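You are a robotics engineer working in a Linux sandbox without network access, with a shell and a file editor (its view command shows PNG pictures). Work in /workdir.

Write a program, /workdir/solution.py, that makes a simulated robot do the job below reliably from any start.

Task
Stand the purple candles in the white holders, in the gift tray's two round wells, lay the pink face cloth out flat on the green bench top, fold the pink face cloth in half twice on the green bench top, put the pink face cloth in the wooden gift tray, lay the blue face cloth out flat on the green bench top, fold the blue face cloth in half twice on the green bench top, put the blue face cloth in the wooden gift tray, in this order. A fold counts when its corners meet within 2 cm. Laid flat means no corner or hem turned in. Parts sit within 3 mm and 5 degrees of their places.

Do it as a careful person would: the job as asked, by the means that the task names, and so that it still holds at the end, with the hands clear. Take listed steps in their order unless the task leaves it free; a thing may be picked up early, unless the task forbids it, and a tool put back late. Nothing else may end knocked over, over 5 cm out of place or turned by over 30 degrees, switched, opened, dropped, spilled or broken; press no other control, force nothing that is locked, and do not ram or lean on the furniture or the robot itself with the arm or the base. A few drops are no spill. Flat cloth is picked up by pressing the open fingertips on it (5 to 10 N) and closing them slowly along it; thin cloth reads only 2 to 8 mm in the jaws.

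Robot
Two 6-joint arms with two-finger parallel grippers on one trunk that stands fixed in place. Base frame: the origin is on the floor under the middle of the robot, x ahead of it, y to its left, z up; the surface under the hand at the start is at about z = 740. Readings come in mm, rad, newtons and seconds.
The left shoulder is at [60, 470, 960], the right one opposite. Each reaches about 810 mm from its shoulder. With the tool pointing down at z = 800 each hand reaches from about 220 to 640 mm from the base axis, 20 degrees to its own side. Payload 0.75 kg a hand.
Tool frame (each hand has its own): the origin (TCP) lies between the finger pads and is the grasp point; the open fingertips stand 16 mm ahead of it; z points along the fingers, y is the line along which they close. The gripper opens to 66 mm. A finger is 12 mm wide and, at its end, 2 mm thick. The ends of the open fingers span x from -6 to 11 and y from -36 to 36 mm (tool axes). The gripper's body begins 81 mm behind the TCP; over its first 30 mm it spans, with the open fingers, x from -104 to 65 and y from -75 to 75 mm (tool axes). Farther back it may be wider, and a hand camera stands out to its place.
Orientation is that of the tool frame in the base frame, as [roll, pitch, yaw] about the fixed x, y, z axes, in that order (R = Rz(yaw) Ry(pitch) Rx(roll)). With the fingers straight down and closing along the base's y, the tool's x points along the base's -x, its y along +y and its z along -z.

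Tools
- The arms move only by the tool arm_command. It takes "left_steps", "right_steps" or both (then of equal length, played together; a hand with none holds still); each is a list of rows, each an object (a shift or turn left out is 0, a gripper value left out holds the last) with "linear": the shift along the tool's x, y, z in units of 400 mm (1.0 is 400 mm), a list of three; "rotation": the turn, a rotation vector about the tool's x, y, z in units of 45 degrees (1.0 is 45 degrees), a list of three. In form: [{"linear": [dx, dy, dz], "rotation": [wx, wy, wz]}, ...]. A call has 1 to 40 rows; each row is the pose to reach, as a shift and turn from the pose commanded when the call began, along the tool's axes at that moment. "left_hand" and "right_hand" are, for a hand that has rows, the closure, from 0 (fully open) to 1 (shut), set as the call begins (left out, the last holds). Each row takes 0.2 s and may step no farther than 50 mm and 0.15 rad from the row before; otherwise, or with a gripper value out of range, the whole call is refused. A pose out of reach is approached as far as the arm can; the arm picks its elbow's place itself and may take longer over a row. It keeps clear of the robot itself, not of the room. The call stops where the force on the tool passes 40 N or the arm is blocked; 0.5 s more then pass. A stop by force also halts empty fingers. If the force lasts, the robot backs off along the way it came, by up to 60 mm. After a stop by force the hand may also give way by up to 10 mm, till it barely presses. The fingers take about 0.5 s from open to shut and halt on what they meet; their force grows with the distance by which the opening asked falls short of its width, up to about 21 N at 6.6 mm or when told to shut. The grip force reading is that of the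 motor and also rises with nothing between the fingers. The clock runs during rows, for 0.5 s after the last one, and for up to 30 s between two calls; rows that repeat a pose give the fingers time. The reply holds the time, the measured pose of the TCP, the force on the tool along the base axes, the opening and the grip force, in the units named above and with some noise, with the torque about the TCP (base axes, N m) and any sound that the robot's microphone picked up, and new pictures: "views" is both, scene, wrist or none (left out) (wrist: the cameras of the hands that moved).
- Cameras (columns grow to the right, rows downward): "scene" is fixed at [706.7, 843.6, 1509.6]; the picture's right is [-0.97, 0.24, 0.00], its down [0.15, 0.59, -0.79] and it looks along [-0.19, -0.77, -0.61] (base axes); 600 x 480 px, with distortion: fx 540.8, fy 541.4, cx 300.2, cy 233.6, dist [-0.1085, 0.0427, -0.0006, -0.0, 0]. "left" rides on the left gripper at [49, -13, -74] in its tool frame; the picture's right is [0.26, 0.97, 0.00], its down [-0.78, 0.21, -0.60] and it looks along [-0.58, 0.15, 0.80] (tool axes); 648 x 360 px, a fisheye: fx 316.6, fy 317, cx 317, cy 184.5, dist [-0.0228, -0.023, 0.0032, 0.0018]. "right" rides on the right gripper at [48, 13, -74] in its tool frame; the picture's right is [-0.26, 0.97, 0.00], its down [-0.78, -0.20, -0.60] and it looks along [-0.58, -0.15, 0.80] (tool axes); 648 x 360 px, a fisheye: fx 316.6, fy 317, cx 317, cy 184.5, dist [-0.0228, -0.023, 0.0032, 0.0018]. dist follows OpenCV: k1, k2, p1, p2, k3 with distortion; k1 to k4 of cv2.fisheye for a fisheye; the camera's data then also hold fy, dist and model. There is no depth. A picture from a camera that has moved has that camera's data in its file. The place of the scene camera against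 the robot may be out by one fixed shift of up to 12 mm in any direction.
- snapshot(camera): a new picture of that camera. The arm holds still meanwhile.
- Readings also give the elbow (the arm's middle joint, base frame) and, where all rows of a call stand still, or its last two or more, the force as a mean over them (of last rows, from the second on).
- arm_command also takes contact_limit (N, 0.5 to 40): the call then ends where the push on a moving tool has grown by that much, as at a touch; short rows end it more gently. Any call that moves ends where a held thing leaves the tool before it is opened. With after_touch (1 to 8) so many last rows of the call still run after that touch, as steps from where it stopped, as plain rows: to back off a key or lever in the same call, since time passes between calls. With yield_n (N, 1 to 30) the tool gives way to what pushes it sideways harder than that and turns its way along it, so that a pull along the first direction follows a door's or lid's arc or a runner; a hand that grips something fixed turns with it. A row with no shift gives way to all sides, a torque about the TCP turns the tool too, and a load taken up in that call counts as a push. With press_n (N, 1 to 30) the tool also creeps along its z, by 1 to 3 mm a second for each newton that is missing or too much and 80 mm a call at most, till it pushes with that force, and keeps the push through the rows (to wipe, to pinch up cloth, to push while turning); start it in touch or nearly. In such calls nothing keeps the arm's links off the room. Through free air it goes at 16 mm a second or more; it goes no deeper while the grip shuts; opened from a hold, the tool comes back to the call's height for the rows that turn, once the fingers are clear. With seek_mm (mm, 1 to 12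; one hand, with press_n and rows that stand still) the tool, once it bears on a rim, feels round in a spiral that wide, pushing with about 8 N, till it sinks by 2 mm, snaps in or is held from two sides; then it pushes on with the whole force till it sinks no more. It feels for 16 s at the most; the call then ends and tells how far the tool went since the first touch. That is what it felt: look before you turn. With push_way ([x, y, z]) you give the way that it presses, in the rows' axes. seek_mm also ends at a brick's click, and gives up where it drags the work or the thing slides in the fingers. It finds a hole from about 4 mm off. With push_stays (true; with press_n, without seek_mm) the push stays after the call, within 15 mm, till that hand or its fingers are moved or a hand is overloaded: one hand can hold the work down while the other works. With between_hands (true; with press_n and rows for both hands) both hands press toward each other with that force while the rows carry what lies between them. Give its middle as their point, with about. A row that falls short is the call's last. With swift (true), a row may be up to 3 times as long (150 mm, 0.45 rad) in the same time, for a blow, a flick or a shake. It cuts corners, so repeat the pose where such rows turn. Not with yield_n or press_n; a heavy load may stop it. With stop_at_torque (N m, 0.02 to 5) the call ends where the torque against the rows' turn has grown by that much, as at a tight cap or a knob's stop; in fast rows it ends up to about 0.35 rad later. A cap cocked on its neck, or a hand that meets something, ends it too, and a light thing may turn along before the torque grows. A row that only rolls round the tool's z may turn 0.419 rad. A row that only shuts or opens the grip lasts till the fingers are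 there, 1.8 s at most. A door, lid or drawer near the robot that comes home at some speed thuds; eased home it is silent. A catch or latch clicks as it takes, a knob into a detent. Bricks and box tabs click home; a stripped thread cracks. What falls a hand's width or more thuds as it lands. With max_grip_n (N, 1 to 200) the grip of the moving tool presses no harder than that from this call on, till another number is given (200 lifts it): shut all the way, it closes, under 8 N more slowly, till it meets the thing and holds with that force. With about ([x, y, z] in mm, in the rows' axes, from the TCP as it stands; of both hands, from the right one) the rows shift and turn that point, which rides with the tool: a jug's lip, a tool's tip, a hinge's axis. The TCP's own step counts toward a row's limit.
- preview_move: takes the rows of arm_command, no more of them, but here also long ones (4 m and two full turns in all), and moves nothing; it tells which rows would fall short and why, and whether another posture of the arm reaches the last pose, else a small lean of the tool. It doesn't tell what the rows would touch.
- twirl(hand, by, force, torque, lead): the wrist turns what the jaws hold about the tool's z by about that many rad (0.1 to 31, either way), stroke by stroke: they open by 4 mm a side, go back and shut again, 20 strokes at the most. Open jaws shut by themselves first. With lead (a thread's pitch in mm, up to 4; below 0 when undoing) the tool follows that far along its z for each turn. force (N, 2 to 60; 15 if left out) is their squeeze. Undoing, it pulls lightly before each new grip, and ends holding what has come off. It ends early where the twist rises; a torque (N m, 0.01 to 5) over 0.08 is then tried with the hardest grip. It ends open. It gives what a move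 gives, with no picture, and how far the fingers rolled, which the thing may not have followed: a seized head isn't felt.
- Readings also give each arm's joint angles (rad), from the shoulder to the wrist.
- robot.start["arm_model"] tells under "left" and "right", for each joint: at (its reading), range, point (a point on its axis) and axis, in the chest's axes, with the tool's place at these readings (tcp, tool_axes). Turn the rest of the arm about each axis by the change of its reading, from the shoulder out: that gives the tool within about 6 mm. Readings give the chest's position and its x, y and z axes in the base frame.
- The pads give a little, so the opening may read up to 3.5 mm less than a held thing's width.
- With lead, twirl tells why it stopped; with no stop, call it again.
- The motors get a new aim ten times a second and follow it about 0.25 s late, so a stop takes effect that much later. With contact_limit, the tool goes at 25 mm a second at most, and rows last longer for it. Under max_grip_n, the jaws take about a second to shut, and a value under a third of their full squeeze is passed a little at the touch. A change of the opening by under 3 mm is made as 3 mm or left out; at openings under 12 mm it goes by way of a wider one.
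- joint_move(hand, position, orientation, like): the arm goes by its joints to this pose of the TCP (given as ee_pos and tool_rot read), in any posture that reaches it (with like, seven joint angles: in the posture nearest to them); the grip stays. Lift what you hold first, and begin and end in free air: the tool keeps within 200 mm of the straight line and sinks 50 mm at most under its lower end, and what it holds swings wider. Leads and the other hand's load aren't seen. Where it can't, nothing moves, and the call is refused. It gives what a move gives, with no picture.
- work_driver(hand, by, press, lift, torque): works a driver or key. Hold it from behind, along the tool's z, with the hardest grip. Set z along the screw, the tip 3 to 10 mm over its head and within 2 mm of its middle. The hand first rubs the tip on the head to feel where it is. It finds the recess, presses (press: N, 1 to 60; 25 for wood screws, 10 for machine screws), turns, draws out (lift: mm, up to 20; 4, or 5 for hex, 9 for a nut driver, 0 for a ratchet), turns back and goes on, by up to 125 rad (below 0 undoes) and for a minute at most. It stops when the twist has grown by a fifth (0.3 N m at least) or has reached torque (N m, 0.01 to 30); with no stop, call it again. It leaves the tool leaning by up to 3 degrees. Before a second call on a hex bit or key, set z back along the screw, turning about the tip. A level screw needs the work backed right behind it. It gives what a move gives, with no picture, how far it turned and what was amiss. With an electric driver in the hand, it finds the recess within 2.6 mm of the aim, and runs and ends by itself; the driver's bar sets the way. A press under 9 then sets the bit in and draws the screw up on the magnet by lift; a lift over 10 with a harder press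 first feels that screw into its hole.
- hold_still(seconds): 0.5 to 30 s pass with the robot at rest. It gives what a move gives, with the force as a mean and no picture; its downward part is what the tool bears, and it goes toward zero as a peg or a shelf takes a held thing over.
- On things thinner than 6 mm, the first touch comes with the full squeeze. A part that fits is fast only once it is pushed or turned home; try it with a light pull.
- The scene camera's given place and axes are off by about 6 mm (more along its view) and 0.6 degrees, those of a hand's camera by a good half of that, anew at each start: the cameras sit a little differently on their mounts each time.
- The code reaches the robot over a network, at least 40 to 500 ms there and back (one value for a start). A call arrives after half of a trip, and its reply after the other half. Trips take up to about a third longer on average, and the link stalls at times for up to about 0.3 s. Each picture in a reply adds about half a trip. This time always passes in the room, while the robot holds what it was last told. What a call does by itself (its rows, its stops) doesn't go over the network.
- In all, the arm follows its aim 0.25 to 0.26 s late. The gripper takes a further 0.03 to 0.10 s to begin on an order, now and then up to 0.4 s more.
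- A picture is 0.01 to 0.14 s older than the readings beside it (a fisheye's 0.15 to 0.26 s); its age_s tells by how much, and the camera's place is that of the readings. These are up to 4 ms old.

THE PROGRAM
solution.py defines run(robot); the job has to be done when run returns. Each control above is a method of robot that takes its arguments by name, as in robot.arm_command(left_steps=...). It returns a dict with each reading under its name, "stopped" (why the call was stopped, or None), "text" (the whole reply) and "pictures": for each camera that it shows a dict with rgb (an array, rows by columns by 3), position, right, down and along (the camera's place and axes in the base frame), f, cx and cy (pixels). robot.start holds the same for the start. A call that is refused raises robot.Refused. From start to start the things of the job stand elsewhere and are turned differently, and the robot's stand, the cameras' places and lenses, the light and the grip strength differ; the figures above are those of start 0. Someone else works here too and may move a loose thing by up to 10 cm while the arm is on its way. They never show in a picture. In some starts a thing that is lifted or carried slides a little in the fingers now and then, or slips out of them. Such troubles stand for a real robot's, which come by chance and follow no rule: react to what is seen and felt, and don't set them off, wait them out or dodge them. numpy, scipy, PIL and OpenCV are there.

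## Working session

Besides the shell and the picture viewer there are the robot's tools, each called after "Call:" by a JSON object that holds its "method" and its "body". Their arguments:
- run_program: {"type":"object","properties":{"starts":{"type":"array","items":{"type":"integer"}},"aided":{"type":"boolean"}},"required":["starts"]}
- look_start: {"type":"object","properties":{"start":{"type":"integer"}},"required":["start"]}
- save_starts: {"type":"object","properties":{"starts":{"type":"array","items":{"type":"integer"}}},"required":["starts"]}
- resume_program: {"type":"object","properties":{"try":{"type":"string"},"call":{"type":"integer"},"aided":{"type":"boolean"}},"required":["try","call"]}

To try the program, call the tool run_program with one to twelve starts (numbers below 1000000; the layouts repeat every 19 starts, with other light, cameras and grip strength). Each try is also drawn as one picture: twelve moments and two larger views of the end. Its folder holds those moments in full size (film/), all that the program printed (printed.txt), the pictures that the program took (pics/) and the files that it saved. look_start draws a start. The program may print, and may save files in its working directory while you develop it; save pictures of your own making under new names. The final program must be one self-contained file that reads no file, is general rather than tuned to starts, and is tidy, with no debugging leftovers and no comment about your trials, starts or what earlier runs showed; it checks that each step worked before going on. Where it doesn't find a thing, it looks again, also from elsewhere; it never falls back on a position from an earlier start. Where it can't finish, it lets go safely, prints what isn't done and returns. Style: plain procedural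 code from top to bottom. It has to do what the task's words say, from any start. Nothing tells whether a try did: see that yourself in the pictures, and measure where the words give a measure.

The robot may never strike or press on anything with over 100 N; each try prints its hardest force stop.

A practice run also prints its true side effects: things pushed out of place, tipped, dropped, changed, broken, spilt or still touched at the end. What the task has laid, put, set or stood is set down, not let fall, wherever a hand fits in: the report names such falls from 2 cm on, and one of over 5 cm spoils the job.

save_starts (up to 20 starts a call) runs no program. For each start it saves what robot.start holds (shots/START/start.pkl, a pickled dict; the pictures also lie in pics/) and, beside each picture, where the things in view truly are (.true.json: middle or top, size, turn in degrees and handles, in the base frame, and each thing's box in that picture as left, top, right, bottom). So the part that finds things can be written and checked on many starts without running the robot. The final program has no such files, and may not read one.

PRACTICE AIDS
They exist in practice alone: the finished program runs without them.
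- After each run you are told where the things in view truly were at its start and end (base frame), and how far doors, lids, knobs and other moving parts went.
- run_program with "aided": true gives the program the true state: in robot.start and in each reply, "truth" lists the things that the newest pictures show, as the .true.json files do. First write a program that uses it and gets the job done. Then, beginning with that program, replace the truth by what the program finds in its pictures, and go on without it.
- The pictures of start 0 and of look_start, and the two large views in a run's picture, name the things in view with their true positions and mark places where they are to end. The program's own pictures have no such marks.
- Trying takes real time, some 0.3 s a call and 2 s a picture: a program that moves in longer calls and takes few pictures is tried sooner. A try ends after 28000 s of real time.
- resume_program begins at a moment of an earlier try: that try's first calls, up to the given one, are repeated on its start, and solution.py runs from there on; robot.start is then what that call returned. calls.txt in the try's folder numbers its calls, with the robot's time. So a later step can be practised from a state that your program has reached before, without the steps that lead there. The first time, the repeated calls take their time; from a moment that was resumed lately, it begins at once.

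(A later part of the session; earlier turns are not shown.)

```bash
cd /workdir && cat src/p3_parts.py
```

```text
# ---------------------------------------------------------------- getting to know the bench

def look_at_tray(hand, pose):
    """Calibrate a hand and its camera on the tray, seen from a pose; False if the tray doesn't fit the picture."""
    reply = go(hand, raised(hand, 130.0), pose, grip=OPEN, rest=2, views='wrist')
    calibrate_mount(hand, picture(hand, reply))
    motion, count = align_tray(picture(hand, reply), rig[hand]['pose'][:3], np.array([0.06, 0.06, 0.08, 12.0, 12.0, 5.0]))
    dbg('look_at_tray', hand, count, np.degrees(motion[:3]), motion[3:], rig[hand]['mount'])
    if count < 80:
        return False
    correct_hand(hand, motion)
    return True


def tray_viewpoint(hand, attempt):
    if hand == 'right':
        tip = from_tray([-TRAY_HALF[0] + 10.0 * attempt, 0.0, 160.0 + 35.0 * attempt])
        return pose_at(hand, tip, world['tray'][2])
    outward = heading(arm_bearing(hand, world['tray']))
    poses = (pose_at(hand, at_height(world['tray'][:2] - back * outward, 190.0 + 35.0 * attempt),
                     bearing(outward), 0.45 * outward) for back in range(260, 900, 20))
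    return next(pose for pose in poses if in_reach(hand, pose))


def survey():
    """Find the bench and the tray, and bring both hands and the scene camera into one frame."""
    world['filled'] = [None, None]
    for attempt in itertools.count():
        pic = picture('scene', park(views='scene'))
        if find_bench(pic) and find_tray(pic):
            break
        if attempt == 2:
            raise GiveUp('the green bench or the tray is not in view')
    rig['scene_shift'][2] -= world['tray_rise']
    for hand in ('left', 'right'):
        if not any(look_at_tray(hand, tray_viewpoint(hand, attempt)) for attempt in range(3)):
            raise GiveUp('the %s camera does not find the tray' % hand)
        if hand == 'left':
            park([hand])
    common = np.r_[(rig['left']['shift'] + rig['right']['shift'])[:2] / 2, 0.0]
    rig['scene_shift'] -= common
    world['tray'] -= common
    world['bench'] -= common[:2]
    for hand in HANDS:
        rig[hand]['shift'] -= common
        update_pose(hand)


# ---------------------------------------------------------------- holders and candles

def look_for_parts():
    """The loose holders and candles, and everything on the bench that a hand or a carried part must clear."""
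    pic = picture('scene', park(views='scene'))
    find_tray(pic)
    world['parts'] = [(kind, place) for kind in PARTS for place in find_parts(pic, kind, *world['bench'])]
    points = grid(*world['bench'], 10.0)
    cloth = np.maximum(colour(pic, 'pink'), colour(pic, 'blue'))
    heaps = np.minimum(plan_view(pic, cloth, points, 5.0), plan_view(pic, cloth, points, 25.0)) > 0.5
    world['heaps'] = points[heaps & on_bench(points, 25.0)]
    dbg('parts', [(k, p) for k, p in world['parts']])


def obstacles(apart_from):
    """Rows of x, y, radius and height for what stands on the bench, but for the part at the given place."""
    rows = [[*place, PARTS[kind]['radius'], PARTS[kind]['height'] + 7.0]
            for kind, place in world['parts'] if length(place - apart_from) > 30.0]
    rows += [[*place, 7.0, 50.0] for place in world['heaps']]
    rows += [[*place[:2], 2.0, TRAY_HEIGHT] for place in from_tray(at_height(
        grid(-TRAY_HALF, TRAY_HALF + 1.0, 20.0).reshape(-1, 2), 0.0))]
    rows += [[*from_tray(np.r_[well, 0.0])[:2], WELL_RADIUS, 56.0 if filled == 'holder' else 80.0]
             for well, filled in zip(WELLS, world['filled']) if filled]
    return np.array(rows)


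def best_grasp(hand, place, others):
    """The yaw and the forward lean that reach a place with the most room for the fingers, and their cost."""
    best = (np.inf, 0.0, 0.0)
    for swing in np.arange(-1.6, 1.61, 0.2):
        yaw = arm_bearing(hand, place) + swing
        fingers = place + np.outer([-42.0, 42.0], heading(yaw + np.pi / 2))
        room = (length(fingers[:, None] - others[:, :2]) - others[:, 2]).min()
        for lean in np.arange(0.0, 0.95 if abs(swing) < 0.9 else 0.01, 0.05):
            if all(in_reach(hand, pose_at(hand, at_height(place, h), yaw, lean * heading(yaw))) for h in (25.0, 110.0)):
                cost = 0.05 * abs(swing) + (0.5 + lean if lean else 0.0) + max(0.0, 25.0 - room) / 25.0
                best = min(best, (cost, yaw, lean))
                break
    return best


def holds(hand, kind):
    return abs(rig[hand]['width'] + 0.5 - 2 * PARTS[kind]['radius']) < 3.5


def see_held_part(hand, kind, pic, axis_spread):
    """Measure where the part sits in the fingers (tool frame)."""
    arm = rig[hand]
    spread = np.array([axis_spread, axis_spread, 1e-3, 3.0, 3.0, 3.0])
    top, axis, count = fit_part(pic, kind, arm['pose'][:3] + arm['axes'] @ arm['top'], arm['axes'] @ arm['axis'], spread)
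    if count > 28:
        arm['top'], arm['axis'] = arm['axes'].T @ (top - arm['pose'][:3]), arm['axes'].T @ axis
    dbg('held', kind, count, arm['top'], np.degrees(arm['axis'][:2]), 'top', top, np.degrees(axis[:2]))


def pick_part(hand, kind, place, yaw, lean):
    """Close in on a part by the hand's camera, grip it near its top and lift it; False if it isn't held."""
    arm, part = rig[hand], PARTS[kind]

    def over(height):
        return pose_at(hand, at_height(place, height), yaw, lean * heading(yaw))

    go(hand, raised(hand, 115.0), over(115.0), grip=OPEN)
    for search in (45.0, 20.0, 20.0):
        pic = picture(hand, go(hand, over(92.0), speed=120.0, rest=2, views='wrist'))
        seen = find_parts(pic, kind, place - search, place + search, 1.0)
        if not seen:
            return False
        top, _, count = fit_part(pic, kind, at_height(seen[0], part['height']), UP, np.array([0.01, 0.01, 1e-3, 4, 4, 3]))
        dbg('pick', hand, kind, 'expected', place, 'seen', seen[0], top, count)
        place = top[:2]
        if length(place - tip_of(arm['pose'])[:2]) < 10.0:
            break
    height = top[2] - TABLE
    if not in_reach(hand, shifted(over(height), UP * -30.0)) and length(arm['pose'][:2] - over(height)[:2]) > 15.0:
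        return False
    go(hand, over(height + 14.0), speed=100.0)
    go(hand, over(height - part['grip']), speed=80.0)
    if length(tip_of(arm['pose']) - at_height(place, height - part['grip'])) > 2.5:
        go(hand, over(height - part['grip']))
    stay([hand], 3, grip=0.0)
    if not holds(hand, kind):
        stay([hand], 2, grip=OPEN)
        return False
    arm['top'] = arm['axes'].T @ (top - arm['pose'][:3]) * [1, 0, 1]
    arm['axis'] = unit(arm['axes'].T @ UP * [1, 0, 1])
    reply = go(hand, shifted(arm['pose'], UP * 22.0), speed=120.0, rest=1, views='wrist')
    if holds(hand, kind):
        see_held_part(hand, kind, picture(hand, reply), 0.02)
    return holds(hand, kind)


def pose_for_foot(hand, kind, foot, yaw):
    """The pose that has the held part upright with the middle of its foot at a point."""
    arm = rig[hand]
    pose = pose_at(hand, foot, yaw)
    axis = tool_axes(pose) @ arm['axis']
    pose[4:] = unit(axis[:2]) * np.arccos(min(1.0, axis[2]))
    pose[:3] = foot - tool_axes(pose) @ (arm['top'] - PARTS[kind]['height'] * arm['axis'])
    return pose


def foot_of(hand, kind):
    arm = rig[hand]
    return arm['pose'][:3] + arm['axes'] @ (arm['top'] - PARTS[kind]['height'] * arm['axis'])


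def carry_part(hand, kind, goal, yaw):
    """Carry the held part over what lies in its way to a point."""
    start = foot_of(hand, kind)
    others = obstacles(start[:2])
    gaps = length(np.linspace(start[:2], goal[:2], 30)[:, None] - others[:, :2]).min(axis=0) - others[:, 2]
    height = max(others[gaps < 55.0, 3].max(initial=0.0) + 16.0, 25.0, goal[2] - TABLE)
    go(hand, pose_for_foot(hand, kind, at_height(start[:2], height), rig[hand]['pose'][3]), speed=120.0)
    if holds(hand, kind):
        go(hand, pose_for_foot(hand, kind, at_height(goal[:2], height), yaw), speed=160.0)
    return holds(hand, kind)


def let_go_of_part(hand):
    stay([hand], 2, grip=OPEN)
    return go(hand, shifted(rig[hand]['pose'], UP * 55.0), speed=150.0, rest=2, views='wrist')


def set_part_down(hand, kind, place, yaw):
    if carry_part(hand, kind, at_height(place, 25.0), yaw):
        go(hand, pose_for_foot(hand, kind, at_height(place, 10.0), yaw), speed=100.0)
        go(hand, pose_for_foot(hand, kind, at_height(place, -9.0), yaw), speed=20.0, contact_limit=7.0)
        let_go_of_part(hand)


def free_place(hand, origin, lean):
    """A place with room around it that this hand reaches at its lean, and the right hand upright."""
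    others, best = obstacles(origin), (-np.inf, None)
    for place in grid(*world['bench'], 15.0).reshape(-1, 2):
        yaw = arm_bearing(hand, place)
        if (on_bench(place, 55.0) and in_reach('right', pose_at('right', at_height(place, 160.0), 0.0))
                and in_reach(hand, pose_at(hand, at_height(place, 130.0), yaw, lean * heading(yaw)))):
            room = (length(place - others[:, :2]) - others[:, 2]).min()
            best = max(best, (min(room, 75.0) - 0.02 * length(place - origin), place), key=lambda entry: entry[0])
    return best[1] if best[0] > 32.0 else None


def covered_by(pic, cylinders):
    """The pixels covered by upright cylinders, each given by its foot, radius and height."""
    mask = np.zeros(pic['dark'].shape, np.uint8)
    for foot, radius, height in cylinders:
        rings = np.concatenate([circle_edges(foot + UP * z, radius, 24)[:, 0] for z in (0.0, height)])
        cv2.fillConvexPoly(mask, cv2.convexHull(project(pic, rings).astype(np.int32)), 1)
    return mask > 0


def sight_on_tray(hand, pic, cylinders):
    """Correct the hand's pose by the tray's edges in its picture; False if they aren't where they were."""
    spread = np.array([0.01, 0.01, 0.015, 4.0, 4.0, 2.5])
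    cylinders = cylinders + [(from_tray(np.r_[well, BLOCK_HEIGHT]), WELL_RADIUS, 30.0 if filled == 'holder' else 50.0)
                             for well, filled in zip(WELLS, world['filled']) if filled]
    fits = [fit_edges(pic, tray_edges(pic), rig[hand]['pose'][:3], spread, widths, hidden=covered_by(pic, cylinders))
            for widths in ((4, 3, 2), (9, 6, 3, 2), (18, 12, 6, 3, 2))]
    motion, count = max(fits, key=lambda fit: fit[1])
    dbg('sight', [f[1] for f in fits], np.degrees(motion[:3]), motion[3:])
    if count >= 25:
        correct_hand(hand, motion)
    return count >= 25


def sight_on_mouth(hand, kind, reply, mouth):
    """Measure the held part and the rim that it has to pass in one picture; None if the rim doesn't show."""
    see_held_part(hand, kind, picture(hand, reply), 0.015)
    held = [(foot_of(hand, kind), PARTS[kind]['radius'], PARTS[kind]['height'])]
    sight_on_tray(hand, picture(hand, reply), held)
    pic, held = picture(hand, reply), [(foot_of(hand, kind), PARTS[kind]['radius'] - 0.5, PARTS[kind]['height'])]
    radii = [WELL_RADIUS] if kind == 'holder' else [HOLDER_BORE, PARTS['holder']['radius'] - 0.2]
    edges = np.concatenate([circle_edges(mouth, radius, 140 // len(radii)) for radius in radii])
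    fits = [fit_edges(pic, edges, mouth, np.array([1e-3, 1e-3, 1e-3, 2.0, 2.0, 1e-3]), widths, hidden=covered_by(pic, held))
            for widths in ((3, 2, 2), (9, 5, 3, 2))]
    motion, count = max(fits, key=lambda fit: fit[1])
    dbg('mouth', [f[1] for f in fits], motion[3:], 'foot', foot_of(hand, kind) - mouth - motion[3:])
    return mouth + motion[3:] if count >= 14 else None


def seat_part(hand, kind, well):
    """Lower the held part into a well, or into the holder in it, till it is just over the floor there."""
    floor = TRAY_FLOOR if kind == 'holder' else TRAY_FLOOR + HOLDER_FLOOR
    rim = BLOCK_HEIGHT if kind == 'holder' else TRAY_FLOOR + PARTS['holder']['height']
    depth = min(rim - floor, PARTS[kind]['height'] - PARTS[kind]['grip'] - 2.0)
    mouth, yaw = from_tray(np.r_[well, rim]), world['tray'][2]

    def lower_to(gap, **options):
        return go(hand, pose_for_foot(hand, kind, mouth + UP * gap, yaw), **options)

    if not carry_part(hand, kind, mouth + UP * 22.0, yaw):
        return False
    for _ in range(4):
        sighted = False
        for gap in (16.0, 9.0):
            reply = lower_to(gap, speed=80.0, rest=2, views='wrist')
            if not holds(hand, kind):
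                return False
            seen = sight_on_mouth(hand, kind, reply, mouth)
            if seen is not None:
                mouth, sighted = seen, True
        if not sighted:
            return False
        for _ in range(4):
            lower_to(3.5)
            dbg('foot', foot_of(hand, kind) - mouth)
            if length((foot_of(hand, kind) - mouth)[:2]) < 1.1:
                break
        reply = lower_to(-7.0, speed=25.0, rest=1, contact_limit=6.0, views='wrist')
        see_held_part(hand, kind, picture(hand, reply), 0.04)
        dbg('in', foot_of(hand, kind) - mouth)
        if foot_of(hand, kind)[2] < mouth[2] - 3.5:
            lower_to(2.0 - depth, speed=50.0)
            dbg('down', foot_of(hand, kind) - mouth)
            return True
        go(hand, shifted(rig[hand]['pose'], UP * 28.0), speed=120.0)
    return False


def is_seated(hand, kind, well, reply):
    """Whether the part stands upright at its full depth in the picture of the hand that let it go."""
    foot = from_tray(np.r_[well, TRAY_FLOOR if kind == 'holder' else TRAY_FLOOR + HOLDER_FLOOR])
    sight_on_tray(hand, picture(hand, reply), [(foot + UP * 19.0, WELL_RADIUS, PARTS[kind]['height'] - 19.0)])
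    pic, top = picture(hand, reply), foot + UP * PARTS[kind]['height']
    motion, count = fit_edges(pic, part_edges(kind, top, UP, pic['position'])[:-32], top,
                              np.array([0.05, 0.05, 1e-3, 3.0, 3.0, 3.0]), (10, 6, 3, 2))
    dbg('seated', kind, count, np.degrees(motion[:3]), motion[3:])
    return count > 15 and length(motion[3:5]) < 7.0 and abs(motion[5]) < 9.0


def stand_part(kind, index):
    """Bring a holder into a well, or a candle into the holder there."""
    for _ in range(8):
        look_for_parts()
        places = [place for name, place in world['parts'] if name == kind]
        if not places:
            continue
        grasps = [(best_grasp(hand, place, obstacles(place)), hand, place) for hand in HANDS for place in places]
        (_, yaw, lean), hand, place = min(grasps, key=lambda entry: entry[0][0] + 0.5 * (entry[1] == 'left')
                                          + 1e-4 * length(entry[2] - world['tray'][:2]))
        direct = hand == 'right' and lean == 0.0
        if not direct:
            lean = max(lean, 0.25)
            stop = free_place(hand, place, lean)
        dbg('stand', kind, index, hand, place, yaw, lean)
        if not pick_part(hand, kind, place, yaw, lean):
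            continue
        if not direct:
            set_part_down(hand, kind, stop, arm_bearing(hand, stop))
        elif seat_part(hand, kind, WELLS[index]):
            if is_seated(hand, kind, WELLS[index], let_go_of_part(hand)):
                world['filled'][index] = kind
                return
        elif holds(hand, kind):
            set_part_down(hand, kind, place, yaw)
    raise GiveUp('a %s could not be stood in its place' % kind)


def stand_candles():
    far_first = np.argsort([from_tray(np.r_[well, 0.0])[1] for well in WELLS])
    for kind in ('holder', 'candle'):
        for index in far_first:
            stand_part(kind, index)
```

```bash
cd /workdir && cat src/p4_seecloth.py
```

```text
# ---------------------------------------------------------------- seeing cloth

def cloth_plan(pic, name, points, foot=0.0):
    """For points of a plan: +1 under the cloth, -1 beside it and 0 where the picture doesn't tell."""
    other = (pic['greenness'] > 0.08) | (pic['log'].max(axis=2) > np.log(50.0))
    signs = np.where(colour(pic, name) > 0, 1.0, -1.0 * other)
    plan = np.minimum(plan_view(pic, signs, points, foot), plan_view(pic, signs, points, foot + LAYER))
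    low, high = world['bench']
    known = np.all((points > low - [60.0, -4.0]) & (points < high + [0.0, -4.0 if name == 'blue' else 60.0]), axis=-1)
    if pic['camera'] in HANDS:
        rays = (at_height(points, foot) - pic['position']) @ rig[pic['camera']]['axes']
        known &= rays[..., 0] > -0.42 * rays[..., 2]   # farther on, the fingers are in the way
    return (plan * known).astype(np.float32)


def cloth_outline(pic, name, foot=0.0):
    """The cloth's outline on the bench, counterclockwise in steps of 2 mm; None if it doesn't show."""
    low = world['bench'][0] - 60.0
    plan = cloth_plan(pic, name, grid(low, world['bench'][1] + 60.0, 1.5), foot)
    patch = biggest_patch(cv2.GaussianBlur(plan, (0, 0), 1.0) > 0.1)
    if patch.sum() < 1500:
        return None
    contours, _ = cv2.findContours(patch.astype(np.uint8), cv2.RETR_EXTERNAL, cv2.CHAIN_APPROX_NONE)
    points = low + 1.5 * max(contours, key=len)[:, 0, ::-1]
    points = sum(np.roll(points, k, axis=0) for k in (-1, 0, 1)) / 3
    way = np.r_[0.0, np.cumsum(length(np.diff(points, axis=0)))]
    return np.stack([np.interp(np.arange(0.0, way[-1], 2.0), way, values) for values in points.T], axis=1)


def area(outline):
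    return cv2.contourArea(outline.astype(np.float32))


def side_of(direction, way):
    """An edge's direction and the direction into the cloth, for an edge that runs with (1) or against (-1) the outline."""
    return unit(direction), turned(unit(direction), way * np.pi / 2)


def outline_corners(outline):
    """The outline's corners, each with its two sides and with how much it looks like a corner of the cloth (0 to 1)."""
    def chords(near, far):
        return [np.roll(outline, -way * far, axis=0) - np.roll(outline, -way * near, axis=0) for way in (1, -1)]

    def bends(near, far):
        after, before = chords(near, far)
        return wrap(bearing(after.T) - bearing(-before.T))

    bend, sharp, true_bend = bends(0, 10), bends(1, 6), bends(3, 16)
    corners = []
    for index in np.flatnonzero((bend == maximum_filter1d(bend, 21, mode='wrap')) & (bend > 0.55)):
        sides = [side_of(chord[index], way) for chord, way in zip(chords(3, 16), (1, -1))]
        rightness = np.interp(true_bend[index], [0.7, 1.15, 1.45, 1.8, 2.4], [0.05, 0.4, 1.0, 1.0, 0.6])
        sharpness = np.clip(sharp[index] / max(true_bend[index], 0.7) / 0.85, 0.3, 1.0)
        place = outline[index] - 3.0 * unit(sides[0][0] + sides[1][0])
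        corners.append({'index': index, 'place': place, 'sides': sides, 'inset': 17.0, 'merit': rightness * sharpness})
    return corners


def straight_run(outline, index, way):
    """The points of the outline from one of them on, as far as they keep close to a straight line."""
    points = outline[(index + way * np.arange(min(150, len(outline) // 2))) % len(outline)] - outline[index]
    count = 2
    while count < len(points) and np.abs(points[:count] @ turned(unit(points[count]), np.pi / 2)).max() < 9.0:
        count += 1
    return outline[index] + points[:count]


def rectangle(outline, forward=(1.0, 0.0)):
    """The outline as a rectangle: its middle, its axis nearest to forward, its sides along and across that, and its misfit."""
    angle = np.radians(cv2.minAreaRect(outline.astype(np.float32))[2])
    axis = max((heading(angle + k * np.pi / 2) for k in range(4)), key=lambda direction: direction @ forward)
    axes = np.array([axis, turned(axis, np.pi / 2)])
    local = outline @ axes.T
    low, high = np.percentile(local, [8, 92], axis=0)
    beyond = np.maximum(low - local, local - high).max(axis=1)
    gaps = [length(local - corner).min() for corner in itertools.product(*zip(low, high))]
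    return {'middle': (low + high) / 2 @ axes, 'axes': axes, 'sides': high - low,
            'misfit': max(np.abs(beyond).max(), max(gaps))}


def corner_of(shape, far, left, inset):
    """A rectangle's corner (far and left are 1 or -1), held across the side that runs to the left or the right."""
    forward, sideways = -far * shape['axes'][0], -left * shape['axes'][1]
    place = shape['middle'] + shape['sides'] / 2 * [far, left] @ shape['axes']
    return {'place': place, 'sides': [(sideways, forward), (forward, sideways)], 'inset': inset}


def edge_hold(place, side):
    return {'place': place, 'sides': [side, (-side[0], side[1])], 'inset': 0.0}


def other_side(hold):
    return {**hold, 'sides': hold['sides'][::-1]}


def sight_hold(pic, name, hold, search, swing=0.45):
    """Put a corner or a point of an edge where the picture shows it; False if there is none near."""
    is_corner, arm = hold['inset'] > 0.0, 28 if pic['camera'] in HANDS else 50
    offsets = grid([-search - arm] * 2, [search + arm + 1] * 2, 1.0)
    plan = cloth_plan(pic, name, hold['place'] + offsets)
    known, window, total = (plan != 0).astype(np.float32), grid((-arm, -arm), (arm + 1, arm + 1), 1.0), 0.0
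    for along, inward in hold['sides']:
        responses = []
        for angle in np.linspace(-swing, swing, 9):
            u, v = window @ turned(along, angle), window @ turned(inward, angle)
            kernel = ((u > 0) & (u < arm) & (np.abs(v) < 5.0)) * np.clip(v, -1.0, 1.0)
            in_view = np.maximum(cv2.filter2D(known, -1, np.abs(kernel)), 0.6 * np.abs(kernel).sum())
            responses.append(cv2.filter2D(plan, -1, kernel) / in_view - 0.1 * abs(angle))
        total = total + np.max(responses, axis=0) / 2
    astray = length(offsets) > search if is_corner else np.abs(offsets @ hold['sides'][0][0]) > 1.0
    scores = (total - 0.15 * (length(offsets) / search) ** 2 - 9.0 * astray).ravel()
    best = scores.argmax()
    dbg('quiet sight', pic['camera'], hold['place'], offsets.reshape(-1, 2)[best], float(total.ravel()[best]))
    if total.ravel()[best] < 0.5:
        return False
    hold['place'] = hold['place'] + offsets.reshape(-1, 2)[best]
    return True
```

```bash
cd /workdir && cat src/p5_cloth.py
```

```text
# ---------------------------------------------------------------- taking hold of cloth

def can_take(hand, pose):
    """Whether the hand reaches a pose, clear of its stand, the tray, the candles and what stands beside the bench."""
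    points = pose[:3] + HULL @ tool_axes(pose).T
    local = to_tray(points)
    over_tray = np.all(np.abs(local[:, :2]) < TRAY_HALF + 12.0, axis=1)
    least = np.select([points[:, 0] < STAND_FRONT + 6.0, over_tray & (local[:, 0] < BLOCK_END + 10.0), over_tray,
                       np.abs(points[:, 1] - world['bench'][:, 1].mean()) > np.ptp(world['bench'][:, 1]) / 2 + 45.0],
                      [135.0, 88.0, TRAY_HEIGHT + 8.0, 80.0], 15.0)
    return np.all(local[:, 2] > least) and abs(pose[3] - arm_bearing(hand, pose)) < 2.6 and in_reach(hand, pose)


def holding(hands):
    return all(0.8 < rig[hand]['width'] < 22.0 for hand in hands)


def carry(stations, **options):
    """Take cloth through stations, each a pose by hand; None if it slipped or the hands were held up."""
    reply = move({hand: [station[hand] for station in stations] for hand in stations[0]}, **options)
    arrived = all(length(rig[hand]['pose'][:3] - pose[:3]) < 45.0 for hand, pose in stations[-1].items())
    if not (arrived and holding(stations[0])): dbg('CARRY FAILED', arrived, [rig[h]['width'] for h in stations[0]])
    return reply if arrived and holding(stations[0]) else None


def pressing(hands, force):
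    way = np.mean([rig[hand]['sent_axes'].T @ -UP for hand in hands], axis=0)
    return {'press_n': force, 'push_way': way.tolist()}


def correct_height(hand, error):
    rig[hand]['shift'] = rig[hand]['shift'] - UP * np.clip(error, -5.0, 5.0)
    update_pose(hand)


def let_go_of_cloth(hands, opening=40.0):
    stay(hands, 2, grip=opening)
    move({hand: [raised(hand, 60.0)] for hand in hands})


def look_at_holds(name, holds, poses, look):
    """Bring the hands, turned as in poses, over their holds and correct these; False if one doesn't show."""
    back, past, search = look
    paths = {}
    for hand, pose in poses.items():
        view = backed(shifted(pose, at_height(holds[hand]['place'] + past * heading(pose[3]), 0.0) - tip_of(pose)), back)
        paths[hand] = [raised(hand, 130.0), shifted(view, UP * 25.0), view] if look == FAR_LOOK else [view]
    reply = move(paths, speed=200.0 if look == FAR_LOOK else 140.0, grip=30.0, rest=2, views='wrist')
    return all([sight_hold(picture(hand, reply), name, holds[hand], search) for hand in holds])


def pinch_ways(hand, hold, swings, wanted_lean):
    """The cost, the lean and the pose of each way in which a hand can pinch a hold across its first side."""
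    (along, inward), ways = hold['sides'][0], []
    tip = at_height(hold['place'] + hold['inset'] * along + 3.0 * inward, 0.0)
    for swing, lean in itertools.product(swings, np.arange(-0.6, 0.86, 0.06)):
        pose = pose_at(hand, tip, bearing(along) + swing, lean * heading(bearing(along) + swing))
        if in_reach(hand, backed(pose, 100.0)) and can_take(hand, shifted(pose, UP * -4.0)):
            ways.append((abs(np.sin(swing)) + abs(lean - wanted_lean), lean, pose))
    return ways


def hand_extent(lean):
    """How far a hand stands out from its fingertips in the direction in which it faces."""
    return max(104.0 * np.cos(lean) - 100.0 * np.sin(lean), 50.0 - 216.0 * np.sin(lean))


def pinch_poses(holds):
    """The best poses for one hand or for both to pinch their holds, or None."""
    if len(holds) == 1:
        (hand, hold), = holds.items()
        ways = [way for choice in (hold, other_side(hold))
                for way in pinch_ways(hand, choice, (0.0, 0.5, -0.5, np.pi, np.pi + 0.5, np.pi - 0.5), 0.0)]
        return {hand: min(ways, key=lambda way: way[0])[2]} if ways else None
    spacing = length(holds['left']['place'] - holds['right']['place']) - sum(hold['inset'] for hold in holds.values())
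    ways = [(left[0] + right[0], left[2], right[2])
            for left, right in itertools.product(*(pinch_ways(hand, holds[hand], (0.0, 0.3, -0.3), 0.24) for hand in HANDS))
            if hand_extent(left[1]) + hand_extent(right[1]) + 20.0 < spacing]
    return dict(zip(HANDS, min(ways, key=lambda way: way[0])[1:])) if ways else None


def close_in(name, holds):
    """Correct holds by the hands' cameras, from afar and from near; the poses that pinch them, or None."""
    for look in (FAR_LOOK, NEAR_LOOK):
        poses = pinch_poses(holds)
        if poses is None or not look_at_holds(name, holds, poses, look):
            dbg('NOT SIGHTED' if poses else 'NO POSES')
            return None
    return pinch_poses(holds)


def touch_down(poses, opening, force):
    """Press the open fingertips on the bench or the cloth; gives the height of each hand's lower fingertip."""
    hands = list(poses)
    move({hand: [raised(hand, 32.0)] + [shifted(pose, UP * height) for height in (28.0, 11.0, 0.0)]
          for hand, pose in poses.items()}, speed=[120.0, 140.0, 100.0, 40.0], grip=opening)
    stay(hands, 6, **pressing(hands, force))
    return {hand: tip_of(rig[hand]['pose'])[2] - abs(rig[hand]['axes'][2, 1]) * opening / 2 - TABLE for hand in hands}


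def pinch(poses, opening):
    """Pinch up cloth; False if a hand comes away empty."""
    if poses is None:
        return False
    hands, heights = list(poses), touch_down(poses, opening, 6.5)
    stay(hands, 4, grip=0.0, **pressing(hands, 6.5))
    for hand in hands: dbg('pinched', hand, poses[hand], 'z %.1f' % heights[hand], tip_of(rig[hand]['pose']) - tip_of(poses[hand]), 'W', rig[hand]['width'])
    if not holding(hands):
        let_go_of_cloth(hands)
        return False
    for hand in hands:
        correct_height(hand, 0.6 * (heights[hand] - 2.0))
    return True


def scoop(hand, name, corner, lean, depth, thickness):
    """Grip all layers of a folded cloth's side edge by a near corner; False if the hand comes away empty.

    The upper finger pins the layers at a depth from the edge while the lower one slides under them.
    """
    inward, forward = corner['sides'][0]
    view = {hand: rolled_pose(hand, at_height(corner['place'], 0.0), bearing(forward), lean, 0.45 * inward)}
    if not all(look_at_holds(name, {hand: corner}, view, look) for look in (FAR_LOOK, NEAR_LOOK)):
        return False
    edge = edge_hold(corner['place'] + corner['inset'] * forward, (forward, inward))

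    def jaws(share):
        lower, upper = at_height(edge['place'] + share * depth * inward, 0.0), at_height(edge['place'] + depth * inward, thickness)
        roll = np.arctan2(thickness, (1.0 - share) * depth)
        return rolled_pose(hand, (lower + upper) / 2, bearing(forward), lean, roll * inward), length(upper - lower)

    if not look_at_holds(name, {hand: edge}, {hand: jaws(0.0)[0]}, NEAR_LOOK):
        return False
    pose, opening = jaws(-0.25)
    lowest = touch_down({hand: pose}, opening, 5.5)[hand]
    correct_height(hand, lowest)
    for share in (0.12, 0.4, 0.6):
        pose, opening = jaws(share)
        go(hand, pose, speed=25.0, grip=opening, rest=1, **pressing([hand], 5.5))
    stay([hand], 4, grip=0.0, **pressing([hand], 5.5))
    dbg('scooped', hand, 'z %.1f depth %.1f' % (lowest, (tip_of(rig[hand]['pose'])[:2] - edge['place']) @ inward), 'W', rig[hand]['width'], 'lean %.2f' % lean)
    return holding([hand])


# ---------------------------------------------------------------- laying a cloth out flat

def drag_out(hand):
    """Let the cloth hang from one hand, and draw it out along the bench in front of the robot."""
    start = max(world['tray'][1] + TRAY_HALF[1] + 55.0, -45.0)
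    end = min(start + 355.0, world['bench'][1, 1] - 40.0) if hand == 'left' else start + 150.0
    pose = rig[hand]['pose']
    lifted = [reaching(hand, at_height(tip_of(pose)[:2], max(190.0, tip_of(pose)[2] - TABLE)), pose[3], pose[4:]),
              reaching(hand, at_height([385.0, start + 60.0], 375.0), 0.0)]
    drawn = [reaching(hand, at_height([385.0, y], height), 0.0)
             for y, height in ((start, 360.0), ((start + end) / 2, 185.0), (end, 10.0))]
    if carry([{hand: pose} for pose in lifted], speed=200.0):
        carry([{hand: pose} for pose in drawn], speed=170.0)
    let_go_of_cloth([hand], 50.0)


def facing_pair(middle, height, spacing):
    """Poses of both hands that hold a hem across the robot's front."""
    lean = next(lean for lean in np.arange(0.25, 1.5, 0.05) if 2 * hand_extent(lean) + 20.0 < spacing)
    return {hand: reaching(hand, at_height(middle + [0.0, SIDE[hand] * spacing / 2], height),
                           -SIDE[hand] * np.pi / 2, np.array([0.0, -SIDE[hand] * lean])) for hand in HANDS}


def lay_down(holds):
    """Let the cloth hang between both hands, and lay it down from the far side toward the robot."""
    full, corners = CLOTH - 35.0, [SIDE[hand] for hand in HANDS if holds[hand]['inset'] > 0.0]
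    gap = length(tip_of(rig['left']['pose']) - tip_of(rig['right']['pose']))
    spacing = min(full, gap + (15.0 if len(corners) == 2 else 3.0))
    across = max(world['tray'][1] + TRAY_HALF[1] + CLOTH / 2 + 22.0, -40.0) + sum(corners) * (full - spacing) / 2
    top = 280.0 if len(corners) == 2 else 340.0
    start, hung = {hand: raised(hand, 50.0) for hand in HANDS}, facing_pair(np.array([470.0, across]), top, spacing)
    stations = [start]
    for share in (0.25, 0.5, 0.75):
        poses = {hand: start[hand] + share * (hung[hand] - start[hand]) for hand in HANDS}
        line = tip_of(poses['left']) - tip_of(poses['right'])
        stations.append({hand: shifted(poses[hand], SIDE[hand] * unit(line) * (gap - length(line)) / 2) for hand in HANDS})
    way = [facing_pair(np.array([x, across]), height, spacing)
           for x, height in ((610.0, top), (470.0, 160.0), (340.0, 40.0), (303.0, 6.0))]
    if carry(stations + [hung], speed=170.0) and carry(way[:1], rest=1) and carry(way[1:], speed=150.0):
        let_go_of_cloth(HANDS)


def hem_holds(outline, corners):
    """Pairs of holds along a stretch of the outline that begins at a corner, each with its merit."""
    pairs = []
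    for first, second in itertools.permutations(corners, 2):
        line = second['place'] - first['place']
        facing = min(first['sides'][0][0] @ unit(line), -second['sides'][1][0] @ unit(line))
        if 0.75 * CLOTH < length(line) < CLOTH + 18.0 and facing > 0.8:
            pairs.append((1.5 * first['merit'] * second['merit'] * facing, first, other_side(second)))
    for corner, way in itertools.product(corners, (1, -1)):
        run = straight_run(outline, corner['index'], way)
        span = min(length(run[-1] - corner['place']) - 18.0, CLOTH - 20.0)
        if span > 135.0:
            index = np.abs(length(run - corner['place']) - span).argmin()
            point = edge_hold(run[index], side_of(run[index - 20] - run[index], -way))
            pairs.append((0.9 * corner['merit'] * span / CLOTH, corner if way == 1 else other_side(corner), point))
    return pairs


def spread_out(name, pic, outline, both_hands, missed):
    """One move toward a flat cloth: lay it down by a hem if both hands can take one, else draw it out by a corner."""
    corners = outline_corners(outline)
    for corner in corners:
        corner['merit'] *= 0.5 ** sum(length(corner['place'] - place) < 25.0 for place in missed)
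        if not on_bench(corner['place'], -20.0): corner['merit'] *= 0.3
    options = [(merit, dict(zip(HANDS, holds))) for merit, *pair in hem_holds(outline, corners) if both_hands
               for holds in (pair, pair[::-1]) if merit > 0.3
               and unit(holds[0]['place'] - holds[1]['place'])[1] > -0.35]
    options.sort(key=lambda option: -option[0] - 0.01 * unit(option[1]['left']['place'] - option[1]['right']['place'])[1])
    toward_camera = unit(pic['position'][:2] - outline.mean(axis=0))
    corners.sort(key=lambda corner: -corner['merit'] * (1.0 + 0.3 * unit(corner['place'] - outline.mean(axis=0)) @ toward_camera))
    options += [(corner['merit'], {hand: corner}) for hand in HANDS for corner in corners]
    for merit, holds in options:
        if pinch_poses(holds):
            dbg('PLAN', '%.2f' % merit, {h: (x['place'], x['inset']) for h, x in holds.items()})
            missed += [hold['place'] for hold in holds.values()]
            if pinch(close_in(name, holds), 30.0):
                missed.clear()
                lay_down(holds) if len(holds) == 2 else drag_out(*holds)
            return len(holds)
    raise GiveUp('the %s face cloth is out of reach' % name)


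# ---------------------------------------------------------------- folding and packing

def far_corners(shape):
    return {hand: corner_of(shape, 1, SIDE[hand], 17.0) for hand in HANDS}


def fold_once(name, shape):
    """Bring the far corners onto the near ones with both hands; False if that went wrong.

    Drawing the cloth taut first tells how much of it went into the fingers. The upper half is laid a little to the
    right, as the second fold takes up more of the lower half.
    """
    holds, (forward, left) = far_corners(shape), shape['axes']
    if not pinch(close_in(name, holds), 30.0):
        return False
    tell(name, 'pinched')
    goals = {hand: corner_of(shape, -1, SIDE[hand], (tip_of(rig[hand]['pose'])[:2] - hold['place']) @ hold['sides'][0][0])
             for hand, hold in holds.items()}
    taut = {hand: reaching(hand, at_height(tip_of(rig[hand]['pose'])[:2] + 18.0 * forward, 9.0), rig[hand]['pose'][3],
                           rig[hand]['pose'][4:]) for hand in HANDS}
    if carry([taut], speed=60.0) is None:
        return False
    starts = {hand: rig[hand]['pose'] for hand in HANDS}
    tell(name, 'taut'); dbg('taut tips', [tip_of(p) for p in starts.values()], 'insets', [round(g['inset']) for g in goals.values()])
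    for hand, goal in goals.items():
        goal['place'] += holds[hand]['place'] - far_corners(shape)[hand]['place'] + 38.0 * forward

    def station(share, height):
        poses = {}
        for hand, goal in goals.items():
            start, tip, along = starts[hand], tip_of(starts[hand])[:2], goal['sides'][0][0]
            gathered = np.clip(CLOTH - (tip - goal['place']) @ forward, 8.0, 42.0)
            end = goal['place'] + goal['inset'] * along + gathered * forward - 9.0 * left
            yaw = start[3] + 2 * share * wrap(bearing(along) - start[3])
            poses[hand] = reaching(hand, at_height(tip * (1 - share) + end * share, height), yaw,
                                   start[4:] * (1 - share) + 0.1 * heading(yaw) * share)
        return poses

    arc = [(0.06, 38.0), (0.25, 82.0), (0.5, 98.0), (0.7, 86.0), (0.83, 58.0)]
    reply = carry([station(*step) for step in arc], speed=120.0, rest=2, views='wrist')
    if reply is None:
        return False
    for hand, goal in goals.items():
        sight_hold(picture(hand, reply), name, goal, 26, 0.2)
    tell(name, 'arc'); dbg('goals', [g['place'] for g in goals.values()], 'gathered', [round(CLOTH - (tip_of(starts[h])[:2] - g['place']) @ forward) for h, g in goals.items()])
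    if carry([station(0.96, 28.0), station(1.0, 13.0)], speed=60.0, rest=1) is None:
        return False
    tell(name, 'down'); dbg('fold 1 at', [tip_of(rig[h]['pose']) for h in HANDS], [tip_of(rig[h]['pose']) - tip_of(station(1.0, 13.0)[h]) for h in HANDS])
    let_go_of_cloth(HANDS, 30.0)
    return True


def fold_again(name, shape):
    """Draw the strip to the left and turn its left half over like a page; False if that went wrong."""
    hand, lean, corner = 'left', 0.15, corner_of(shape, -1, 1, 48.0)
    scene_error = -corner['place']
    if not scoop(hand, name, corner, lean, 36.0, 6.5):
        return False
    scene_error += corner['place']
    tip = tip_of(rig[hand]['pose'])[:2]
    inset, span = (tip - corner['place']) @ shape['axes'][0], CLOTH - 28.0

    def page(place, height, roll, axis):
        return {hand: rolled_pose(hand, at_height(place, height), bearing(axis) - np.pi / 2, lean, roll * axis)}

    nearest = next(y for y in np.arange(0.0, 400.0, 5.0)
                   if in_reach(hand, page([tip[0], y], 25.0, 0.7, np.array([0.0, 1.0]))[hand]))
    start, tail = np.array([tip[0], max(nearest + span - 15.0, tip[1] + 25.0)]), tip - span * shape['axes'][1]
    for place in np.linspace(tip, start, 10):
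        tail = place - span * unit(place - tail)
    axis = unit(start - tail)
    reply = carry([{hand: shifted(rig[hand]['pose'], UP * 14.0)}, page(start, 20.0, -0.45, axis)], speed=120.0, rest=1, views='both')
    if reply is None:
        return False
    start, forward = tip_of(rig[hand]['pose'])[:2], turned(axis, -np.pi / 2)
    corner = {'place': tail - inset * forward - scene_error, 'sides': [(forward, axis), (axis, forward)], 'inset': inset}
    if sight_hold(picture('scene', reply), name, corner, 35, 0.2):
        tail = corner['place'] + scene_error + inset * forward
    axis = unit(start - tail)
    forward = turned(axis, -np.pi / 2)
    edge = edge_hold(tail - 12.0 * forward, (forward, axis))
    tell(name, 'dragged')
    dbg('tail', tail, 'inset %.1f' % inset, 'scene error', scene_error, 'W', rig[hand]['width'], 'tip', tip_of(rig[hand]['pose']))

    def station(share, height, roll):
        outside = (start - edge['place']) @ axis
        return page(start - share * (outside - np.clip(CLOTH + 3.0 - outside, 12.0, 45.0)) * axis, height, roll, axis)

    arc = [(0.06, 42.0, -0.3), (0.25, 78.0, -0.1), (0.5, 92.0, 0.3), (0.66, 84.0, 0.6), (0.8, 62.0, 0.7)]
    reply = carry([station(*step) for step in arc], speed=120.0, rest=2, views='wrist')
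    if reply is None:
        return False
    sight_hold(picture(hand, reply), name, edge, 22, 0.15)
    if carry([station(0.94, 39.0, 0.7), station(1.0, 25.0, 0.7)], speed=60.0, rest=1) is None:
        return False
    dbg('fold 2 at', tip_of(rig[hand]['pose']), tip_of(rig[hand]['pose']) - tip_of(station(1.0, 25.0, 0.7)[hand]), 'W', rig[hand]['width'], 'edge', edge['place'], 'gathered %.0f' % (CLOTH + 3.0 - (start - edge['place']) @ axis))
    stay([hand], 2, grip=26.0)
    go(hand, station(1.12, 45.0, 0.6)[hand], station(1.17, 85.0, 0.4)[hand], speed=80.0)
    return True


def put_in_tray(name, shape):
    """Carry the folded cloth by its open edge and lay it in the tray; False if it didn't get there."""
    hand, yaw, corner = 'right', world['tray'][2], corner_of(shape, -1, -1, 55.0)
    way = [(40.0, 165.0, 0.7), (35.0, 115.0, 0.65), (0.0, 75.0, 0.6), (-20.0, 45.0, 0.6), (-28.0, 22.0, 0.6)]

    def station(across, height, roll, lean):
        tip = from_tray([SPOTS[name] - shape['sides'][0] / 2 + corner['inset'], across, height])
        return rolled_pose(hand, tip, yaw, lean, roll * heading(yaw + np.pi / 2))

    def reaches(lean):
        grasp = rolled_pose(hand, at_height(corner['place'] + [corner['inset'], 25.0], 5.0), 0.0, lean, np.array([0.0, 0.4]))
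        return all(in_reach(hand, pose) for pose in [grasp] + [station(*step, lean) for step in way])

    lean = next(filter(reaches, np.arange(0.0, 0.7, 0.05)), 0.7)
    if not scoop(hand, name, corner, lean, 38.0, 17.0):
        return False
    pose = rig[hand]['pose']
    carry([{hand: shifted(pose, UP * 35.0)}], speed=100.0, rest=1, views='both'); tell(name, 'lifted')
    if not carry([{hand: shifted(pose, [0.0, -10.0, 150.0])}, {hand: station(*way[0], lean)}], speed=120.0, rest=2, views='both'):
        return False
    dbg('over tray W', rig[hand]['width']); tell(name, 'over')
    if not carry([{hand: station(*step, lean)} for step in way[1:]], speed=80.0, rest=1, views='wrist'):
        return False
    stay([hand], 2, grip=34.0)
    go(hand, station(-50.0, 48.0, 0.55, lean), station(-66.0, 100.0, 0.4, lean), speed=80.0)
    return True


def has_shape(shape, folds):
    """Whether the outline is that of a cloth that lies flat (0 folds) or is neatly folded once or twice."""
    wanted = np.array([[CLOTH, CLOTH], [CLOTH / 2 + 3.0, CLOTH + 4.0], [CLOTH / 2 + 6.0, CLOTH / 2 + 5.0]])[folds]
    return np.abs(shape['sides'] - wanted).max() < 16.0 and shape['misfit'] < (17.0, 19.0, 24.0)[folds]


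def lies_in_tray(name, pic):
    outline = cloth_outline(pic, name, 18.0)
    if outline is None:
        return False
    shape = rectangle(outline)
    off = to_tray(at_height(shape['middle'], 0.0))[:2] - [SPOTS[name], 0.0]
    dbg('in tray', shape['sides'], 'misfit %.0f' % shape['misfit'], off)
    return np.abs(off).max() < 35.0 and shape['sides'].max() < 170.0


def free_hands():
    """After a move that went wrong: lay down what still hangs from a hand, and open both."""
    high = [hand for hand in HANDS if holding([hand]) and tip_of(rig[hand]['pose'])[2] > TABLE + 45.0]
    shut = [hand for hand in HANDS if rig[hand]['width'] < 22.0 and hand not in high[:1]]
    if shut:
        let_go_of_cloth(shut)
    if high:
        park([hand for hand in HANDS if hand != high[0]])
        drag_out(high[0])


def pack_cloth(name):
    """Lay a cloth out flat, fold it twice and put it in the tray; a look after each move tells what comes next."""
    folds, missed, stale, widest = 0, [], 0, 0.0
    for _ in range(MOVES):
        free_hands()
        pic = picture('scene', park(views='scene'))
        tell(name, 'folds %d' % folds)
        if folds == 3 and lies_in_tray(name, pic):
            return
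        outline = cloth_outline(pic, name)
        if outline is None:
            continue
        shape = rectangle(outline)
        dbg('SHAPE', folds, shape['sides'], 'misfit %.0f area %.2f' % (shape['misfit'], area(outline) / CLOTH ** 2), shape['middle'])
        if folds == 3 or not has_shape(shape, folds):
            folds = 0
        if folds == 2:
            find_tray(pic)
            folds += put_in_tray(name, shape)
        elif folds == 1:
            folds += fold_again(name, shape)
        elif has_shape(shape, 0) and shape['axes'][0, 0] > 0.96 and pinch_poses(far_corners(shape)):
            folds += fold_once(name, shape)
            stale, widest = 0, 0.0
        else:
            stale = 0 if area(outline) > 1.03 * widest else stale + 1
            widest = max(widest, area(outline))
            if spread_out(name, pic, outline, stale < 2, missed) == 1:
                stale, widest = 0, 0.0
    raise GiveUp('the %s face cloth could not be folded and packed' % name)
```

```bash
cd /workdir && cat last.sh; cat dev/lg.py; cat dev/show.py; cat dev/off.py; cat dev/t3.py; cat dev/t11.py; ls dev runs
```

```text
#!/bin/bash
R=$(ls -d /workdir/runs/* | tail -1); echo $R; grep -v quiet $R/dbg.txt | sed "s/array//g; s/  */ /g; s/'//g; s/\[ /[/g" | cut -c1-${1:-230}; date
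"""lg.py RUN first last [hand] [name]: calls with the true corners"""
import json,glob,sys
run=glob.glob(f'/workdir/runs/{sys.argv[1]}*')[0]; a,b=int(sys.argv[2]),int(sys.argv[3]); name=sys.argv[5] if len(sys.argv)>5 else 'pink'
L=[json.loads(l) for l in open(run+'/log.jsonl')]; last=None
for n,e in list(enumerate(L))[a:b+1]:
    c=[t['own_corners'] for t in e.get('truth') or [] if t['name'].startswith(name)]
    s=' '.join('%d,%d,%d'%(p[0],p[1],p[2]-740) for p in c[0]) if c else ''
    hs=[h for h in ('left','right') if h+'_steps' in e['kw'] and (len(sys.argv)<5 or sys.argv[4] in (h[0],'b'))]
    print(n,'P%g'%e['kw']['press_n'] if 'press_n' in e['kw'] else '', ' '.join('%s %d,%d,%.0f W%.1f'%(h[0],*(e[h+'_ee_pos'][:2]),e[h+'_ee_pos'][2]-740,e[h+'_width']) for h in hs), '|', s if s!=last else '='); last=s
"""show.py cols width n[slr]...: pictures of the last run; scene pictures are cut to the cloth"""
import sys, glob, cv2, numpy as np
R=sorted(glob.glob('/workdir/runs/*'))[-1]; args=sys.argv[1:]
if not args[0].isdigit(): R='/workdir/runs/'+args.pop(0)
cols,w=int(args[0]),int(args[1]); ims=[]
for a in args[2:]:
    cam={'s':'scene','l':'left','r':'right'}[a[-1]]; im=cv2.imread(f'{R}/n{int(a[:-1]):03d}_{cam}.png')
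    if cam=='scene':
        f=cv2.GaussianBlur(im,(0,0),2).astype(float)+8; m=(f[...,2]>1.15*f[...,1])&(f[...,0]>1.02*f[...,1])&(f[...,1]>70)
        n,lab,st,ce=cv2.connectedComponentsWithStats(m.astype(np.uint8)); cx,cy=ce[1+st[1:,4].argmax()] if n>1 else (300,240)
        x=int(np.clip(cx-117,0,600-234)); y=int(np.clip(cy-65,0,480-130)); im=im[y:y+130,x:x+234]
    else: im=np.clip(255*(im/255.)**0.75,0,255).astype(np.uint8)
    im=cv2.resize(im,(w,w*360//648),interpolation=cv2.INTER_CUBIC if cam=='scene' else cv2.INTER_AREA); cv2.putText(im,a,(3,15),0,.5,(0,255,255),1); ims.append(im)
while len(ims)%cols: ims.append(ims[0]*0)
cv2.imwrite('/workdir/view/a.png',np.vstack([np.hstack(ims[k:k+cols]) for k in range(0,len(ims),cols)]))
"""offline helpers: load the program's parts with a fake robot"""
import sys, json, pickle, glob, numpy as np, cv2
np.set_printoptions(precision=2, suppress=True, linewidth=160)
NS = {}
VERBOSE = [False]
def dbg(*a, **k):
    if VERBOSE[0]: print(*a)
NS['dbg'] = dbg; NS['dump'] = lambda *a, **k: None
for f in sorted(glob.glob('/workdir/src/p*.py')):
    exec(compile(open(f).read(), f, 'exec'), NS)
globals().update({k: v for k, v in NS.items() if not k.startswith('__')})
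class Fake:
    def __init__(s, start): s.start = start
    def hold_still(s, seconds): return s.start
def start_of(s):
    return pickle.load(open(f'/workdir/shots/{s % 19}/start.pkl', 'rb'))
def truth_of(s):
    T = {}
    for c in ('scene', 'left', 'right'):
        for t in json.load(open(f'/workdir/shots/{s % 19}/pics/000_{c}.true.json'))['things']:
            t.pop('box', None)
            if t not in T.setdefault(t['name'], []): T[t['name']].append(t)
    return T
def load(run):
    return [json.loads(l) for l in open(f'{run}/log.jsonl')]
def reply_of(run, L, n):
    r = dict(L[n]); r['pictures'] = {}
    for cam, d in r['pics'].items():
        c = {k: (np.array(v) if isinstance(v, list) else v) for k, v in d.items()}
        c['rgb'] = cv2.imread(f'{run}/n{n:03d}_{cam}.png')[:, :, ::-1].copy()
        r['pictures'][cam] = c
    return r
def draw(pic, pts, col=(0, 0, 255), im=None, k=1):
    im = cv2.resize(pic['rgb'][:, :, ::-1].copy(), None, fx=k, fy=k, interpolation=cv2.INTER_CUBIC) if im is None else im
    for p in project(pic, np.asarray(pts).reshape(-1, 3)):
        cv2.circle(im, (int(round((p[0] + .5) * k - .5)), int(round((p[1] + .5) * k - .5))), 1, col, -1)
    return im
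def tile(ims, cols, out='/workdir/view/a.png'):
    h, w = max(i.shape[0] for i in ims), max(i.shape[1] for i in ims)
    ims = [np.pad(i, ((0, h - i.shape[0]), (0, w - i.shape[1]), (0, 0))) for i in ims]
    while len(ims) % cols: ims.append(ims[0] * 0)
    cv2.imwrite(out, np.vstack([np.hstack(ims[k:k + cols]) for k in range(0, len(ims), cols)]))
from off import *
def restore(e):
    rig.clear(); world.clear()
    def arr(v):
        if isinstance(v, dict): return {k: arr(x) for k, x in v.items()}
        if isinstance(v, list):
            try: return np.array(v, float) if v and v[0] is not None and not isinstance(v[0], str) else v
            except Exception: return v
        return v
    rig.update(arr(e['rig'])); world.update(arr(e['world']))
    world['filled'] = e['world'].get('filled')
    take_readings(e)
if __name__ == '__main__':
    run = sys.argv[1]; L = load(run); ims = []
    for n in map(int, sys.argv[3:]):
        e = L[n]; restore(e); cam = [c for c in e['pics'] if c != 'scene'][0]
        pic = picture(cam, reply_of(run, L, n))
        im = cv2.resize(pic['rgb'][:, :, ::-1].copy(), None, fx=2, fy=2, interpolation=cv2.INTER_CUBIC)
        im = np.clip(255*(im/255.)**0.7,0,255).astype(np.uint8)
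        ims.append(im[60:660, 300:1000])
    tile(ims, int(sys.argv[2]))
from t3 import *
def view(run,L,n,name='pink',low=(230,-130),high=(700,480),step=1.6):
    restore(L[n]); pic=picture('scene',reply_of(run,L,n))
    im=plan_view(pic,pic['rgb'][:,:,::-1].astype(np.float32),grid(low,high,step),3.0).astype(np.uint8)
    f=lambda p:(int((p[1]-low[1])/step),int((p[0]-low[0])/step))
    o=cloth_outline(pic,name)
    if o is not None:
        assert cv2.contourArea(o.astype(np.float32),True)>0
        for p in o[::2]: cv2.circle(im,f(p),0,(255,255,255),1)
        for c in outline_corners(o):
            for (a,i),way in zip(c['sides'],(1,-1)):
                cv2.line(im,f(c['place']),f(c['place']+25*a),(255,0,0),1)
                r=straight_run(o,c['index'],way)
                if length(r[-1]-r[0])>130 and c['merit']>0.4: cv2.line(im,f(r[0]-4*i),f(r[-1]-4*i),(0,128,255),1)
            cv2.putText(im,'%.1f'%c['merit'],f(c['place']),0,.45,(0,0,0),1)
        R=rectangle(o); cv2.putText(im,'%d %d m%d a%.2f'%(*R['sides'],R['misfit'],area(o)/257**2),(5,30),0,.45,(0,255,255),1)
    for t in L[n].get('truth') or []:
        if t['name']==name+' face cloth':
            for c in t['own_corners']: cv2.circle(im,f(c),3,(0,255,255) if c[2]<746 else (0,0,255),1)
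    cv2.putText(im,'%s %d'%(run[-11:],n),(5,15),0,.45,(0,255,255),1)
    return im
if __name__=='__main__':
    ims=[]
    for run in ['011_start2','011_start3','011_start10','011_start13']:
        run='../runs/'+run; L=load(run)
        ns=[int(l[1:].split()[0]) for l in open(run+'/dbg.txt') if 'TRUTH laid' in l]
        for n in ns[:4]: ims.append(view(run,L,n))
    for run,n in (('016_start2',2),('016_start2',11),('017_start2',19),('023_start2',17)):
        run='../runs/'+run; ims.append(view(run,load(run),n))
    tile(ims,4)
dev:
c0.py
c1.py
crop.py
e1.py
e2.py
e3.py
e4.py
fit_tray.py
fit_views.py
geo.py
lg.py
lib0.py
off.py
p5_midlift.bak
show.py
t1.py
t10.py
t11.py
t2.py
t3.py
t4.py
t5.py
t6.py
t7.py
t8.py
t9.py
views.pkl
wrap.py
x.py
x_mid.py

runs:
002_start0
003_start0
003_start1
003_start6
003_start7
004_start0
004_start1
004_start4
004_start7
005_start0
005_start1
005_start10
005_start12
005_start4
005_start9
006_start0
006_start1
006_start10
006_start13
006_start2
006_start3
007_start2
007_start22
008_start0
009_start0
010_start0
011_start1
011_start10
011_start13
011_start2
011_start3
011_start5
012_start2
013_start2
014_start2
015_start2
016_start2
017_start2
018_start2
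019_start2
020_start2
021_start2
022_start2
023_start2
024_start2
025_start2
026_start2
027_start2
028_start2
```

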